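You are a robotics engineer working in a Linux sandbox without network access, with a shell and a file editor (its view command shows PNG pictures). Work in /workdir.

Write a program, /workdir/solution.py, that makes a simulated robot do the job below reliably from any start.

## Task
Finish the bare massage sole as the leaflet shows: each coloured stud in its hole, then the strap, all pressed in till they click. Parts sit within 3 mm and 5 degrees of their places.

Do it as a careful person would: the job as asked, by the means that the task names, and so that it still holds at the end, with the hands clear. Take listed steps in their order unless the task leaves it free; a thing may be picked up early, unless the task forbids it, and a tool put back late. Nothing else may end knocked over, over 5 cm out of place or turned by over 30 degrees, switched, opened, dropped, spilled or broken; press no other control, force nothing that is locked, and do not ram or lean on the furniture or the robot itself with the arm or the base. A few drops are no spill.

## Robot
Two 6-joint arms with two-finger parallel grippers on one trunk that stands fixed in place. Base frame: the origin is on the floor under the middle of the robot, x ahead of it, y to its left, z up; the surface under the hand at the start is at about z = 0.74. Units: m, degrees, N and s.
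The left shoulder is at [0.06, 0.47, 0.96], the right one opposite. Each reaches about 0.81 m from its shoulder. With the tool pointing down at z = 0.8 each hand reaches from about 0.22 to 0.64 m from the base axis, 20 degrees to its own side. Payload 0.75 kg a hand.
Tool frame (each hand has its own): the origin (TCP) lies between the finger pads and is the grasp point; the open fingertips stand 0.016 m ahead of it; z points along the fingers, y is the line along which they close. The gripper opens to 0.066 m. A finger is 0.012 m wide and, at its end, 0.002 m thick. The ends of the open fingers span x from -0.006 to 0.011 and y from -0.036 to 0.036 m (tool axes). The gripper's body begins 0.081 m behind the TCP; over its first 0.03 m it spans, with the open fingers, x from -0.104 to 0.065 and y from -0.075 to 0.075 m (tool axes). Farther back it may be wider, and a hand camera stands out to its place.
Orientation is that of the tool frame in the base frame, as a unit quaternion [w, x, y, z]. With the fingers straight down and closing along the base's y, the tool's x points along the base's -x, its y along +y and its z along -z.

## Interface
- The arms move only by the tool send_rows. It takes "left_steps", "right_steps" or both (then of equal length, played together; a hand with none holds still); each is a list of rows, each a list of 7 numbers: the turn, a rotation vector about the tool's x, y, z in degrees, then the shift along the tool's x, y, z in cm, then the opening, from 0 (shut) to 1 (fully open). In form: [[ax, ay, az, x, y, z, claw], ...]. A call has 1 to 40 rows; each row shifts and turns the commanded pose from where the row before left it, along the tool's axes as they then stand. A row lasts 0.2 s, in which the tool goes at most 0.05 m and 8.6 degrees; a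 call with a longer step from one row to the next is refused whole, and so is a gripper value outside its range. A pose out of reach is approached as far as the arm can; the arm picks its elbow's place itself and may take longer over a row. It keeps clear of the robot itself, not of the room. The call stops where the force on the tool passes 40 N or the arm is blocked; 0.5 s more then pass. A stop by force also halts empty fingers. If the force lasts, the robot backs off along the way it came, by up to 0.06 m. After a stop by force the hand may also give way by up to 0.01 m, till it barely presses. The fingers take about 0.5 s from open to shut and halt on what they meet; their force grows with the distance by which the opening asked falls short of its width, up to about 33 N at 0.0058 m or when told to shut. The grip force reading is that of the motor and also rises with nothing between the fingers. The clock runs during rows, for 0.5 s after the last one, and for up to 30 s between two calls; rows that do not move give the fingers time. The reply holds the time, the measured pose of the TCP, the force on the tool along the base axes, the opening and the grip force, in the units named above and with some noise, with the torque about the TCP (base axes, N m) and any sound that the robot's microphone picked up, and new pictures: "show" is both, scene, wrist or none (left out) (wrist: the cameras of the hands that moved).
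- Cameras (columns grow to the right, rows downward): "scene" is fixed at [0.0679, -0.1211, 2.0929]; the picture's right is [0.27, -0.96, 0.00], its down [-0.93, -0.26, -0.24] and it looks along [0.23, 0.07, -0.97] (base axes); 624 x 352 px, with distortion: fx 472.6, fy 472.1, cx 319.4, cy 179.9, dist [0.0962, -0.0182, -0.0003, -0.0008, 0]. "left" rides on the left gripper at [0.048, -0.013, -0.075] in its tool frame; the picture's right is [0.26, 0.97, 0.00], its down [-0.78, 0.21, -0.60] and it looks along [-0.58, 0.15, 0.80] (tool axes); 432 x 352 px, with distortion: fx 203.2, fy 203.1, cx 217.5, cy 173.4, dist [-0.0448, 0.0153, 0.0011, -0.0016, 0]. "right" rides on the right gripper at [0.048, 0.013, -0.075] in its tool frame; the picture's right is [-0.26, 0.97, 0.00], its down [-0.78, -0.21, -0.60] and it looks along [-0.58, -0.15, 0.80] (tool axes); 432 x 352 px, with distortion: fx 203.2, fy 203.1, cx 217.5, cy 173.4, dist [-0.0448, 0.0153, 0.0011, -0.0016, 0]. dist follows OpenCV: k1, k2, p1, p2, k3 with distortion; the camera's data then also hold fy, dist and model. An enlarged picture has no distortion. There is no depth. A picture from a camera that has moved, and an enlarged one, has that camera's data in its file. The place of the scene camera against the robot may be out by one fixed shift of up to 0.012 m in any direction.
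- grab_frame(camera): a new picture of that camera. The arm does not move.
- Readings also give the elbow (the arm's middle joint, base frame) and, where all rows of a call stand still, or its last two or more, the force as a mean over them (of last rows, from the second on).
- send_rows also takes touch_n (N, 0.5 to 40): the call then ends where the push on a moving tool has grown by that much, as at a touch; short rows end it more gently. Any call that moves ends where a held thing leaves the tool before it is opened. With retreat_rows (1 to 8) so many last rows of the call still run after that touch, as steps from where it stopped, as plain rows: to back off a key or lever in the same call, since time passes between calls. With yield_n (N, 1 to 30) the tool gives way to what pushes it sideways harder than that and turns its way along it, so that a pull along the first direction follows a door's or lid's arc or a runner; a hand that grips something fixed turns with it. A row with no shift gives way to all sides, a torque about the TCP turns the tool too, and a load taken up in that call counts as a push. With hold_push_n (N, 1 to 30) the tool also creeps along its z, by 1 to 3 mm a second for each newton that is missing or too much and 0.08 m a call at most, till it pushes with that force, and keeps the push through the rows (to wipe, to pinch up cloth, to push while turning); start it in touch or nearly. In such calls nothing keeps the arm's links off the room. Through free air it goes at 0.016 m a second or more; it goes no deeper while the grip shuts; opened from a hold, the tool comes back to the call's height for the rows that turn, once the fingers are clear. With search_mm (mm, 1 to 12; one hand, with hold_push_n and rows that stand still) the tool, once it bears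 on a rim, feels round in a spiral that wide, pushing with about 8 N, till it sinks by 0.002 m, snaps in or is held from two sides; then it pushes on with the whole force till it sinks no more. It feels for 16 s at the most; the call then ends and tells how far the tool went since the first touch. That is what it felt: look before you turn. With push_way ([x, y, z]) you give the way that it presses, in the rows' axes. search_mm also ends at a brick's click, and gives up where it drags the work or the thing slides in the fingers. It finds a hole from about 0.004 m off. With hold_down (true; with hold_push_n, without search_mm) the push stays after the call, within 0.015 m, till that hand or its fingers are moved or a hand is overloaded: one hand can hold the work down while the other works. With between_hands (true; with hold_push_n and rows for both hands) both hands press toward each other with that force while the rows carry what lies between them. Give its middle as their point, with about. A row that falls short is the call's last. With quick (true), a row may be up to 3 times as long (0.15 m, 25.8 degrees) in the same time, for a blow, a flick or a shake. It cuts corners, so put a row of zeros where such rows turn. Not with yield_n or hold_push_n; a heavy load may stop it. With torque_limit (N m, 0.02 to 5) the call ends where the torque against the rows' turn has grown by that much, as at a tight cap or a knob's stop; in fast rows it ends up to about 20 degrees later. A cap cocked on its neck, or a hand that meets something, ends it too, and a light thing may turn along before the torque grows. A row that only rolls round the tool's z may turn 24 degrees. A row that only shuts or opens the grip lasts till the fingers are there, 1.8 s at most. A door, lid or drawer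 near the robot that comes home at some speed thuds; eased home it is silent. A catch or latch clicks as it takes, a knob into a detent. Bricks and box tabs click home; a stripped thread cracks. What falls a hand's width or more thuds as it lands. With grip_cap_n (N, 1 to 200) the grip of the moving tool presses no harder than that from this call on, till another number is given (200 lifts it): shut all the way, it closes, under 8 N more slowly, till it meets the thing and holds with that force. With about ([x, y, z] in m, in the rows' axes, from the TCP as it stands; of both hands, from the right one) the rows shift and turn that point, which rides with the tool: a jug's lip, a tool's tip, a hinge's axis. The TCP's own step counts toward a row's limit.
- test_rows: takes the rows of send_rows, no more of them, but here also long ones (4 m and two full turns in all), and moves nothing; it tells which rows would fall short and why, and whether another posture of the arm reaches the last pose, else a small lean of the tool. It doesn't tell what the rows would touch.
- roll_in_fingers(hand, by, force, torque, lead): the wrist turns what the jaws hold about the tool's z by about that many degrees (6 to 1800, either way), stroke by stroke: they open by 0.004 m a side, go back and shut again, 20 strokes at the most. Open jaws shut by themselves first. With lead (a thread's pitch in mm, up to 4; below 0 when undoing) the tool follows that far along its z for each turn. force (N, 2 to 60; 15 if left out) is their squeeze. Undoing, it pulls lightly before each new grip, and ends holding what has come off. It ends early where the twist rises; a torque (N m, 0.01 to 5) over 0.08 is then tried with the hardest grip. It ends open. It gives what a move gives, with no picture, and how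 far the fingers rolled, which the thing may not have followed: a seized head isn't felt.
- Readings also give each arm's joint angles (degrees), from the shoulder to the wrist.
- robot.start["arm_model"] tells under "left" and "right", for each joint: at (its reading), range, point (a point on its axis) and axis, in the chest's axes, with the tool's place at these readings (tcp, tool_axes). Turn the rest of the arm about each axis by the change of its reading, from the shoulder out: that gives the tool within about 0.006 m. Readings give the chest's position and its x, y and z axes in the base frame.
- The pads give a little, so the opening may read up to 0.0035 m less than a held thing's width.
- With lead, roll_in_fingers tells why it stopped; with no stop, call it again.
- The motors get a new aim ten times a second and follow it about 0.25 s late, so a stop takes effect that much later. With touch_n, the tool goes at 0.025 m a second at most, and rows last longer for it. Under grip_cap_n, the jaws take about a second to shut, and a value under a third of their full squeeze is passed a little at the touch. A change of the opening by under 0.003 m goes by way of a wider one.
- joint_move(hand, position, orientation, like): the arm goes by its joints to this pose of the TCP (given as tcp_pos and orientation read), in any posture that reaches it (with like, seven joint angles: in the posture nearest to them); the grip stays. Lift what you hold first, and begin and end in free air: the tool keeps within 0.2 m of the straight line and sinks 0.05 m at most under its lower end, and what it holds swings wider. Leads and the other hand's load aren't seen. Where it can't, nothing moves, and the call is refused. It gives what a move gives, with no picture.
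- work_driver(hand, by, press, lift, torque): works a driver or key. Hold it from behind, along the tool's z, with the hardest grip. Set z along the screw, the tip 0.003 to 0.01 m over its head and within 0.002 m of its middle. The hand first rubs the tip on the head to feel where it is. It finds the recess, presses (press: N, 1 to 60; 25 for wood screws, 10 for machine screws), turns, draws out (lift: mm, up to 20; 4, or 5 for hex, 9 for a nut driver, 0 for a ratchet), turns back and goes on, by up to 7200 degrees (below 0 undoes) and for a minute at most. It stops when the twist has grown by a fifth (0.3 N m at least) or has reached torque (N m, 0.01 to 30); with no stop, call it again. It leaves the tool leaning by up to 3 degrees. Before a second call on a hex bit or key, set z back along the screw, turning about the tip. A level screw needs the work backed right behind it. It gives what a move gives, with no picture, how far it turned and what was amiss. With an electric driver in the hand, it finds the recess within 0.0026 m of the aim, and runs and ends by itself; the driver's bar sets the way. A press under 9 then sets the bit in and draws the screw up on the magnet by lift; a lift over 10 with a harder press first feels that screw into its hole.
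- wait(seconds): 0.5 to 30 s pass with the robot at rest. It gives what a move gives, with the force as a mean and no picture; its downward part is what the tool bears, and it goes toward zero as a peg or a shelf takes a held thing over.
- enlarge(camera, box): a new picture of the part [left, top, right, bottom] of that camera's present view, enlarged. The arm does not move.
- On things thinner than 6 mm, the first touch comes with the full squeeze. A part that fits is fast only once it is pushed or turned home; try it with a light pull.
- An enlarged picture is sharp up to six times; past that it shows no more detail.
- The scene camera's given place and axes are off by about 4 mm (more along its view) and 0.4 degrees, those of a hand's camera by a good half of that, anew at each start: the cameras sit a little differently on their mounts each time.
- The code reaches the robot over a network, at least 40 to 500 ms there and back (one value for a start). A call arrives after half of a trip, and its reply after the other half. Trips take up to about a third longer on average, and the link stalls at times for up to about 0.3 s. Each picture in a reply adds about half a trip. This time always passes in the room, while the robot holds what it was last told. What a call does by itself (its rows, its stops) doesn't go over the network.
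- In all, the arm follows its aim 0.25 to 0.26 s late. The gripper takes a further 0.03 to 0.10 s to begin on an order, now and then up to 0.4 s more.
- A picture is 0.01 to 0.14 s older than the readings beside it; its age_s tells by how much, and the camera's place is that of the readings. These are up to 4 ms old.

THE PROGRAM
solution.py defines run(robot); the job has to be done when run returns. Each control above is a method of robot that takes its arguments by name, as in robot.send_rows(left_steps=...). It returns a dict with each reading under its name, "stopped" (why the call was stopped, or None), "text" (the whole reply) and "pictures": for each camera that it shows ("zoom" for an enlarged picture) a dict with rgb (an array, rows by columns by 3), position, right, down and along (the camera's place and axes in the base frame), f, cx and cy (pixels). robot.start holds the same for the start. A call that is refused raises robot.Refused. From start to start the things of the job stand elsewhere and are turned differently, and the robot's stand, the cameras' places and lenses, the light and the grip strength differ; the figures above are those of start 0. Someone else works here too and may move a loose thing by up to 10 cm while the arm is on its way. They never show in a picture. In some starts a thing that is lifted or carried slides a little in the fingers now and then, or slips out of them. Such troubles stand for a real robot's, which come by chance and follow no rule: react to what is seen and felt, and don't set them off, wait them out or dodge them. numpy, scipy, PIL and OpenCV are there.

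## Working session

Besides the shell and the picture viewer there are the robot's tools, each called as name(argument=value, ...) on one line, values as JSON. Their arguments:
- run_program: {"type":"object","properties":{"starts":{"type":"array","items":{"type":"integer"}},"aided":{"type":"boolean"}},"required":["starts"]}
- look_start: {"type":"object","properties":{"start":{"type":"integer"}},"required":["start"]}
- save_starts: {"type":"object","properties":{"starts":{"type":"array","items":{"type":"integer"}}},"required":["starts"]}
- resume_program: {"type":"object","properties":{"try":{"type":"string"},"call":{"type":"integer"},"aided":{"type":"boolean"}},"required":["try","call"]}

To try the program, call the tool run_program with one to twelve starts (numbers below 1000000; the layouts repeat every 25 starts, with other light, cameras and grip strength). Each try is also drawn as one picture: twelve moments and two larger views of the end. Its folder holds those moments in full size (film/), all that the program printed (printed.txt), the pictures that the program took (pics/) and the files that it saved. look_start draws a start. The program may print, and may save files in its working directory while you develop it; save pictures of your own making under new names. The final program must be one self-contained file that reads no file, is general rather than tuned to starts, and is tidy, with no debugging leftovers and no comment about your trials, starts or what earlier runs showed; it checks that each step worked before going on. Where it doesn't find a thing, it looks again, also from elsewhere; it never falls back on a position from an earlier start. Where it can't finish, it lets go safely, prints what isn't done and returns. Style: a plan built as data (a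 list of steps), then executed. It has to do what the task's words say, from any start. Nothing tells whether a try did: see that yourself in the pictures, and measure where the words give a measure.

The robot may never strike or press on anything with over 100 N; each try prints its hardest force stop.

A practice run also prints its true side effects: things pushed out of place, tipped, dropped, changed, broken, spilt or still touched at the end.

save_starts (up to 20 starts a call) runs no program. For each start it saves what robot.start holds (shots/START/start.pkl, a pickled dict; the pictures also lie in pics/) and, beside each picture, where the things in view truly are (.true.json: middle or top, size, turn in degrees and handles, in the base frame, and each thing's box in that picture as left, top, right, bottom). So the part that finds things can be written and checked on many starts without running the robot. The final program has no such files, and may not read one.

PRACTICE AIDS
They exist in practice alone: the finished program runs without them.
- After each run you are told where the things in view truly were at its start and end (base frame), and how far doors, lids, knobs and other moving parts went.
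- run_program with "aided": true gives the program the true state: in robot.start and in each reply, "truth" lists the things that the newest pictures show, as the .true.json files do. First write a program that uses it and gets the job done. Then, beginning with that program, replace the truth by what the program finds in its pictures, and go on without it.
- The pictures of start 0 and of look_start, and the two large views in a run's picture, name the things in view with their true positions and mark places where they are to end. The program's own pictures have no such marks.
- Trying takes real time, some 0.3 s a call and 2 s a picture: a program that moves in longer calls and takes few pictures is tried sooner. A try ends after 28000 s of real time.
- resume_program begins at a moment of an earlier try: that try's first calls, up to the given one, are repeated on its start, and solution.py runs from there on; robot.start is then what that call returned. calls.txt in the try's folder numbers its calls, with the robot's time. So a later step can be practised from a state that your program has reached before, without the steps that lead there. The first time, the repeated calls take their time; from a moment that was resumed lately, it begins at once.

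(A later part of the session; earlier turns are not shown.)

View /workdir/runs/038_start520/film.png

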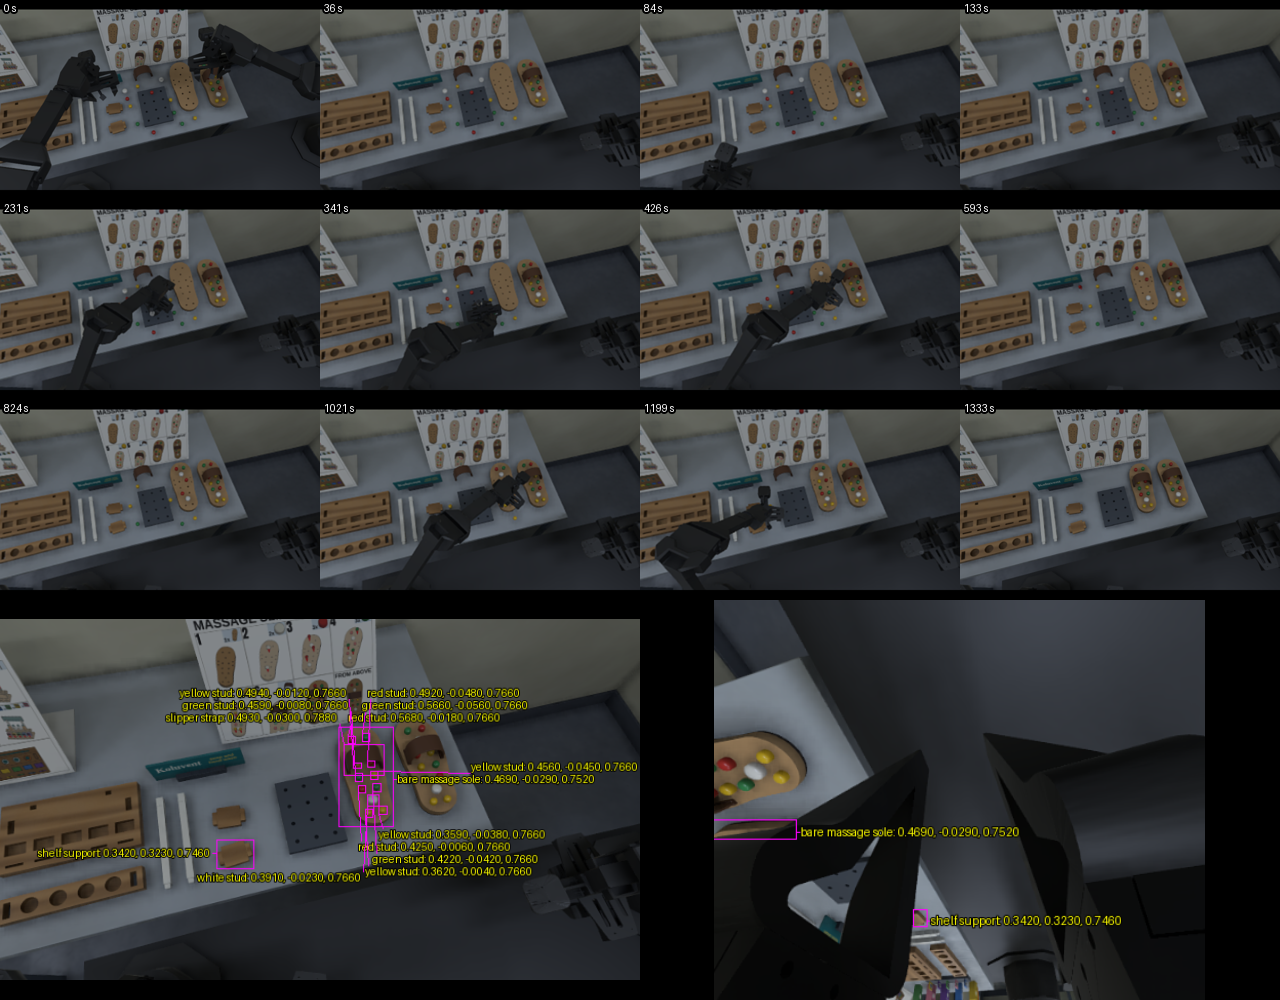

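```bash
cd /workdir && sed -n 1,110p solution.py; echo ...; tail -150 solution.py
```

```text
"""Finish the massage slipper: twelve studs and then the strap, each pressed in till it clicks."""
import functools
import itertools

import cv2
import numpy as np
from scipy import ndimage
from scipy.optimize import least_squares
from scipy.spatial import cKDTree
from scipy.spatial.transform import Rotation

MM = 0.001
DEG = np.pi / 180
UP = np.array([0.0, 0.0, 1.0])
TABLE = 0.74

# The leaflet's steps. Places are in mm from the sole's middle, toward the toe and to the left.
PLAN = [
    ("white", (64, 0)), ("white", (-76, 0)),
    ("red", (100, 17)), ("red", (26, -18)), ("red", (-44, 19)),
    ("green", (100, -21)), ("green", (-10, 20)), ("green", (-44, -17)),
    ("yellow", (-107, 17)), ("yellow", (-107, -17)), ("yellow", (26, 18)), ("yellow", (-10, -18)),
    ("strap", (26, 0)),
]
STUDS = ("white", "red", "green", "yellow")
STRAP_PEGS = np.array([(13, 42.5), (13, -42.5), (-13, 42.5), (-13, -42.5)]) * MM
SOLE_HOLES = np.vstack([np.array([place for _, place in PLAN[:-1]]) * MM,
                        STRAP_PEGS + np.array(PLAN[-1][1]) * MM])
SOLE_OUTLINE = np.array([
    (-136, 0), (-133, -14), (-125, -29), (-110, -40), (-90, -44), (-40, -45), (0, -50), (40, -54), (80, -56),
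    (100, -54), (115, -47), (130, -34), (139, -14), (139, 4), (130, 24), (115, 39), (100, 47), (80, 53),
    (60, 55), (20, 55), (-40, 48), (-90, 46), (-110, 41), (-125, 29), (-133, 14)]) * MM
RACK_OUTLINE = np.array([(-93, -70), (93, -70), (93, 70), (-93, 70)]) * MM
RACK_HOLES = np.array(list(itertools.product((-69, -23, 23, 69), (-46, 0, 46)))) * MM
LYING_SPOTS = np.array([(-46, 23), (-46, -23), (0, -23)]) * MM  # between the rack's holes


class Setback(Exception):
    """A step did not work out; it may be tried again after a fresh look."""


# ---------------------------------------------------------------- geometry

def turn(vector):
    return Rotation.from_rotvec(vector).as_matrix()


def turn_of(matrix):
    return Rotation.from_matrix(matrix).as_rotvec()


def about(axis, angle):
    """Rotation about x, y or z (0, 1, 2); the angle may be an array."""
    i, j = (axis + 1) % 3, (axis + 2) % 3
    out = np.zeros(np.shape(angle) + (3, 3))
    out[..., axis, axis] = 1
    out[..., i, i] = out[..., j, j] = np.cos(angle)
    out[..., j, i] = np.sin(angle)
    out[..., i, j] = -np.sin(angle)
    return out


def norm(vector):
    return np.linalg.norm(vector, axis=-1)


def unit(vector):
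    return vector / np.maximum(norm(vector), 1e-12)[..., None]


def heading(vector):
    return np.arctan2(vector[..., 1], vector[..., 0])


def at_height(xy, z):
    xy = np.asarray(xy, float)[..., :2]
    return np.concatenate([xy, np.full(xy.shape[:-1] + (1,), z)], -1)


def attitude(yaw, lean, bank=0.0):
    """Tool axes: fingers down, leant toward the heading yaw, then banked about that heading."""
    return about(2, yaw) @ about(0, bank) @ about(1, -lean) @ np.diag([-1.0, 1.0, -1.0])


# ---------------------------------------------------------------- arms

UPPER_ARM, FOREARM, HAND, ELBOW_BEND = np.hypot(0.3, 0.06), 0.3, 0.1998, np.arctan2(0.06, 0.3)
FULL_OPENING = 0.066
HARDEST_PUSH = 35
STIFFNESS = np.array([43, 265, 227, 10, 37, 10])  # of the joints, in N m a radian
TREMOR = np.array([0.02, 0.03, 0.08, 0.08, 0.09, 0.12]) * DEG  # of the motors' aim; it shakes the joints along
# Sections of a finger in the tool frame, in mm: z, x from, x to, thickness.
FINGER = np.array([(15.5, -2.2, 8.4, 1.8), (-10, -8.3, 12.2, 12.4), (-45, -16.5, 24, 22), (-85, -24, 27, 24)])
# Hand camera, rail, second camera and wrist as boxes in the tool frame, in mm.
HAND_BOXES = [((34, -27, -108), (60, 27, -72)), ((34, -27, -108), (66, 27, -82)),
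              ((-24, -76, -110), (30, 76, -84)), ((-105, -26, -150), (-20, 26, -90)),
              ((-35, -32, -210), (35, 32, -110))]


def finger_shapes(opening):
    z = 15.5 - np.array([0, 2, 4, 7, 10, 14, 19, 25, 32, 40, 50, 60, 70, 80, 90, 100])
    low, high, thickness = (np.interp(-z, -FINGER[:, 0], FINGER[:, k]) for k in (1, 2, 3))
    finger = np.vstack([np.column_stack([x, y, z]) for x in (low, (low + high) / 2, high)
                        for y in (0 * z, thickness)]) * MM + (0, opening / 2, 0)
    return finger, finger * (1, -1, 1)


def box_skin(low, high):
    grid = np.array(list(itertools.product(*(np.linspace(a, b, 2 + (b - a) // 14) for a, b in zip(low, high)))))
    return grid[((grid == low) | (grid == high)).any(1)] * MM
...
        grips = Grips([(hand.position, hand.axes, arm.grip_width, 0)])
        here = held.carried_by(*arm.pose())
        choices = [(HOPELESS, here.changed((relief.under(here) - here.lowest()) * UP))]
        for pose in stopovers(held.kind, bench.rack, relief):
            way = Handling(pose, grips, [arm], relief)
            choices.append((way.costs[0, 0] + bench.hindrance(pose) + 10 * norm(pose.position - here.position),
                            held.carried_by(way.positions[0, 0], way.axes[0, 0])))
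        goal = min(choices, key=lambda choice: choice[0])[1]
        bench.loose.append(self.put(arm, goal, bench.rack))

    def move_away(self, thing):
        seat = self.bench.seat(next(step for step in reversed(PLAN) if step[0] == thing.kind))
        self.inspect(Route(thing, seat, self.arms, self.bench).arm, thing)
        route = Route(thing, seat, self.arms, self.bench)
        self.pick(route, thing)
        self.set_aside(route.arm)

    def make_room(self, thing, seat):
        """Move away a loose part that lies on the seat or keeps the hand from the thing; tells if there was one."""
        def cost(ignored=None):
            return min(Route(thing, seat, self.arms, self.bench, ignored).cost, HOPELESS + 20)

        for other in self.bench.loose:
            gaps = other.gap_to(seat), other.gap_to(thing)
            if other is not thing and self.doubts(other) < HOPELESS and (
                    gaps[0] < 0 or min(gaps) < 0.04 and cost(other) < cost() - 20):
                self.misgivings.append((other.changed(0), HOPELESS / 2))
                self.move_away(other)
                return True
        return False

    def press_home(self, arm, thing):
        """Press a part that stands in its place with the fingertips, harder each time, till it clicks."""
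        top = thing.position + thing.axes[:, 2] * (STRAP_TOP if thing.kind == "strap" else HEAD_TOP)
        presses = Grips(fingertip_presses())
        ways = Handling(Thing("top", top), presses, [arm], self.bench.relief(without=[thing]))
        best = 0, (ways.costs[0] + presses.pushing).argmin()
        position, axes, clicks = ways.positions[best], ways.axes[best], self.link.clicks
        arm.opening = 2 * MM
        self.travel(arm, position + 0.02 * UP, axes, 0.015)
        arm.lower(position + 2 * MM * UP, axes, 1.0 * MM, 2 * MM)
        arm.sink(position, axes)
        for force in (8, 14, 20, 26):
            if self.link.clicks == clicks:
                arm.press(force)
        self.bench.loose.remove(thing)
        arm.back_off(0.03 * UP)

    # ------------------------------------------------------------ steps

    def doubts(self, thing):
        return sum(cost for other, cost in self.misgivings
                   if other.kind == thing.kind and norm(other.middle() - thing.middle()) < 0.4 * thing.radius())

    def choose(self, step):
        """The loose part that is best taken for a step, and the arm to look at it with."""
        bench = self.bench

        def rate(thing):
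            route = Route(thing, bench.seat(step), self.arms, bench)
            in_the_way = bench.sole.depth_inside(thing.position) > 0
            return self.doubts(thing) + (-1 if in_the_way else min(route.cost, HOPELESS - 1)), route.arm, thing

        rated = [rate(thing) for thing in bench.loose if thing.kind == step[0]]
        views = self.look_around()
        while all(entry[0] >= HOPELESS - 1 for entry in rated) and (view := next(views, None)):
            for thing in bench.spot_parts(Overhead([view], TABLE + PEG_TIP)):
                new = all(norm(thing.position - other.position) > 6 * MM for _, _, other in rated)
                if thing.kind == step[0] and new and unit(view.origin - thing.position)[2] > 0.6:
                    bench.loose.append(thing)
                    rated.append(rate(thing))
        if all(self.doubts(thing) >= 3 * HOPELESS for _, _, thing in rated):
            for strap in [thing for thing in bench.loose if thing.kind == "strap" and step not in self.sought][:1]:
                self.move_away(strap)
                self.sought.add(step)
            raise Setback(f"no {step[0]} part is to be seen")
        return min(rated, key=lambda entry: entry[0])[1:]

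    def fit(self, step):
        """Bring a part to its seat, with as many stops on the rack as it takes, and press it in."""
        bench, fastened = self.bench, self.link.fastened()
        self.survey()
        arm, thing = self.choose(step)
        self.misgivings.append((thing.changed(0), 10))
        self.make_room(thing, bench.seat(step))
        for _ in range(6):
            self.inspect(arm, thing)
            seat = bench.seat(step)
            if norm(thing.position - seat.position) < 4 * MM and thing.tilt() < 12 * DEG:
                return self.press_home(arm, thing)
            if self.make_room(thing, seat):
                continue
            route = Route(thing, seat, self.arms, bench)
            self.pick(route, thing)
            thing = self.put(route.arm, route.goal, bench.sole if route.direct else bench.rack)
            if route.direct:
                break
            bench.loose.append(thing)
            arm = Route(thing, seat, self.arms, bench).arm
        if self.link.fastened() <= fastened:
            raise Setback(f"the {thing.kind} part has not clicked, or has popped loose")

    def attempt(self, action, *arguments):
        try:
            action(*arguments)
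            return True
        except self.mishaps as mishap:
            print(f"Setback: {mishap}")
            return False

    def place(self, step):
        """Keep at a step till its part has clicked, or stands in its seat and has been pressed."""
        fastened = self.link.fastened()
        self.bench.note(step, fitted=False)
        for _ in range(ATTEMPTS):
            if self.attempt(self.fit, step) or self.link.fastened() > fastened:
                self.bench.note(step, fitted=True)
                return True
        return False

    def complete(self, step):
        """Do a step, and press back any neighbour that pops loose meanwhile; gives what is amiss, if anything."""
        fastened, pops = self.link.fastened(), self.link.pops
        for other in [step, step] + sorted(self.bench.fitted, key=lambda near: norm(np.subtract(near[1], step[1]))):
            if other is step or self.link.pops > pops and step[0] != "strap":
                if not self.place(other):
                    return "it could not be put in" if other is step else "a neighbour has come out"
                if self.link.fastened() > fastened:
                    return None
        return "it is in its place, but was not heard to click and stay"


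def run(robot):
    job = Job(robot)
    *studs, strap = PLAN
    amiss = dict.fromkeys(PLAN, "it was not begun")
    for arm in job.arms:
        job.attempt(arm.learn_friction)
    if any(job.attempt(job.calibrate) for _ in range(3)):
        for step in studs * 2:
            if step not in job.bench.fitted:
                amiss[step] = job.complete(step)
        if len(job.bench.fitted) == len(studs):
            amiss[strap] = job.complete(strap)
    any(job.attempt(job.withdraw) for _ in range(3))
    for (kind, place), fault in amiss.items():
        if fault:
            print(f"Not done: the {kind} part at {place} mm from the sole's middle; {fault}.")
    if not any(amiss.values()):
        print("All twelve studs and the strap have clicked home.")
```

```bash
cd /workdir && awk '{ $1="";$2="";$3=""; print }' runs/038_start520/calls.txt | sort | uniq -c | sort -rn | head -20; grep -n -i "stop\|force" runs/038_start520/calls.txt | head; for d in runs/038_*; do tail -1 $d/calls.txt; done
python3 - <<E
import glob,cv2,numpy as np
out=[]
for d in sorted(glob.glob('runs/038_*')):
    im=cv2.imread(sorted(glob.glob(d+'/film/*.png'))[-1])
    im=np.uint8(np.clip(im*(110/im.mean()),0,255))
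    im=cv2.resize(im,(624,352))
    cv2.putText(im,d[-3:],(3,20),0,.7,(0,255,255),2);out.append(im)
cv2.imwrite('v/ends038.png',np.vstack([np.hstack(out[i:i+3]) for i in range(0,12,3)]))
E
```

```text
    341    send_rows
    194    enlarge
     44    grab_frame
563 1381.1 s send_rows
458 905.5 s send_rows
527 1219.6 s send_rows
621 1411.5 s send_rows
632 1385.4 s send_rows
688 1518.2 s send_rows
632 1314.7 s send_rows
721 1630.7 s send_rows
462 1032.7 s send_rows
567 1414.5 s send_rows
579 1333.3 s send_rows
602 1358.5 s send_rows
```

View /workdir/v/ends038.png

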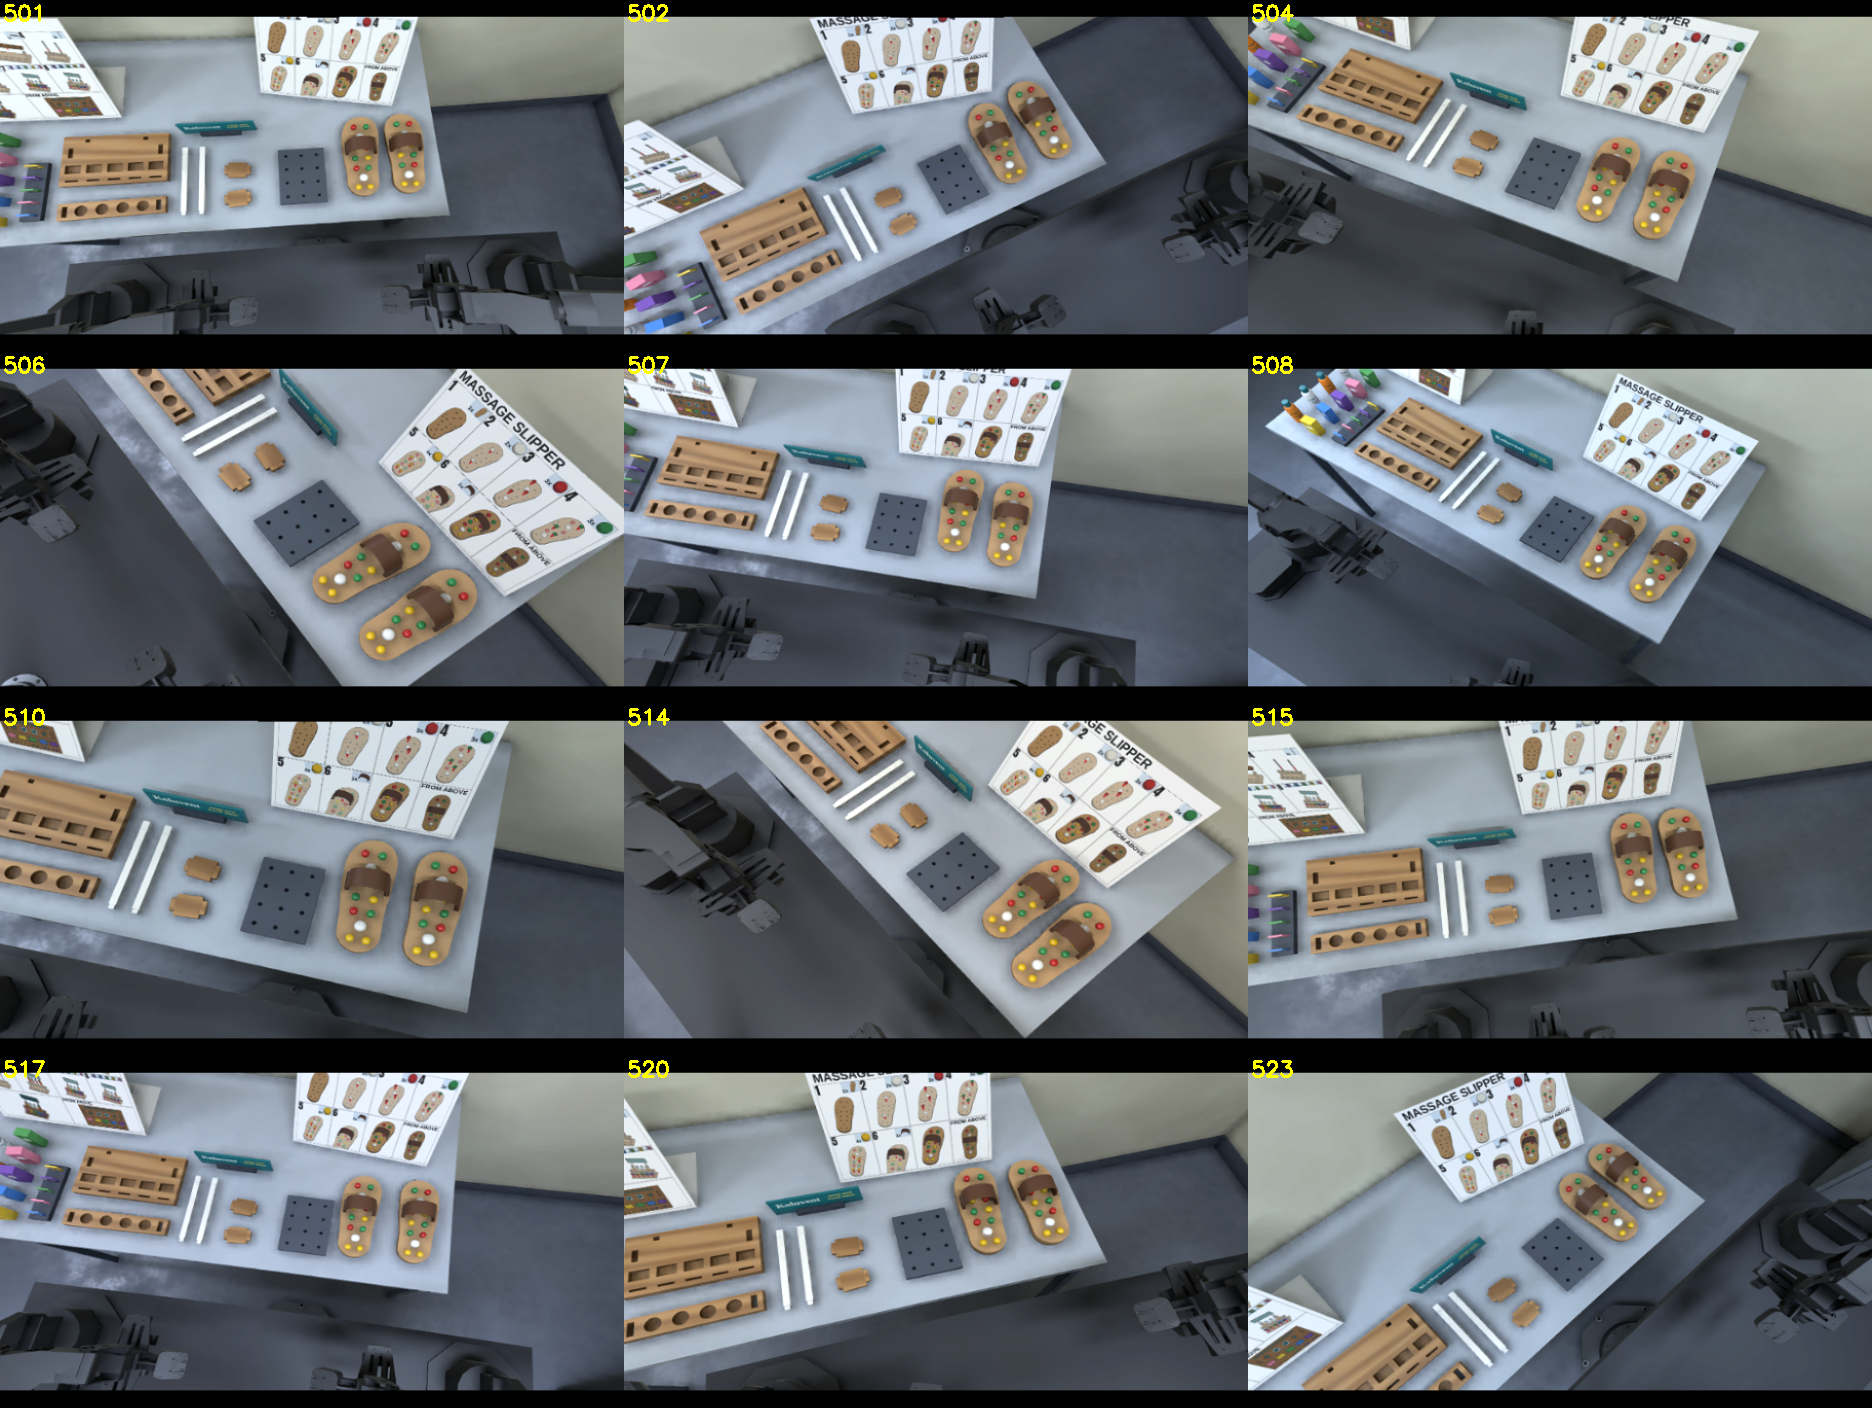

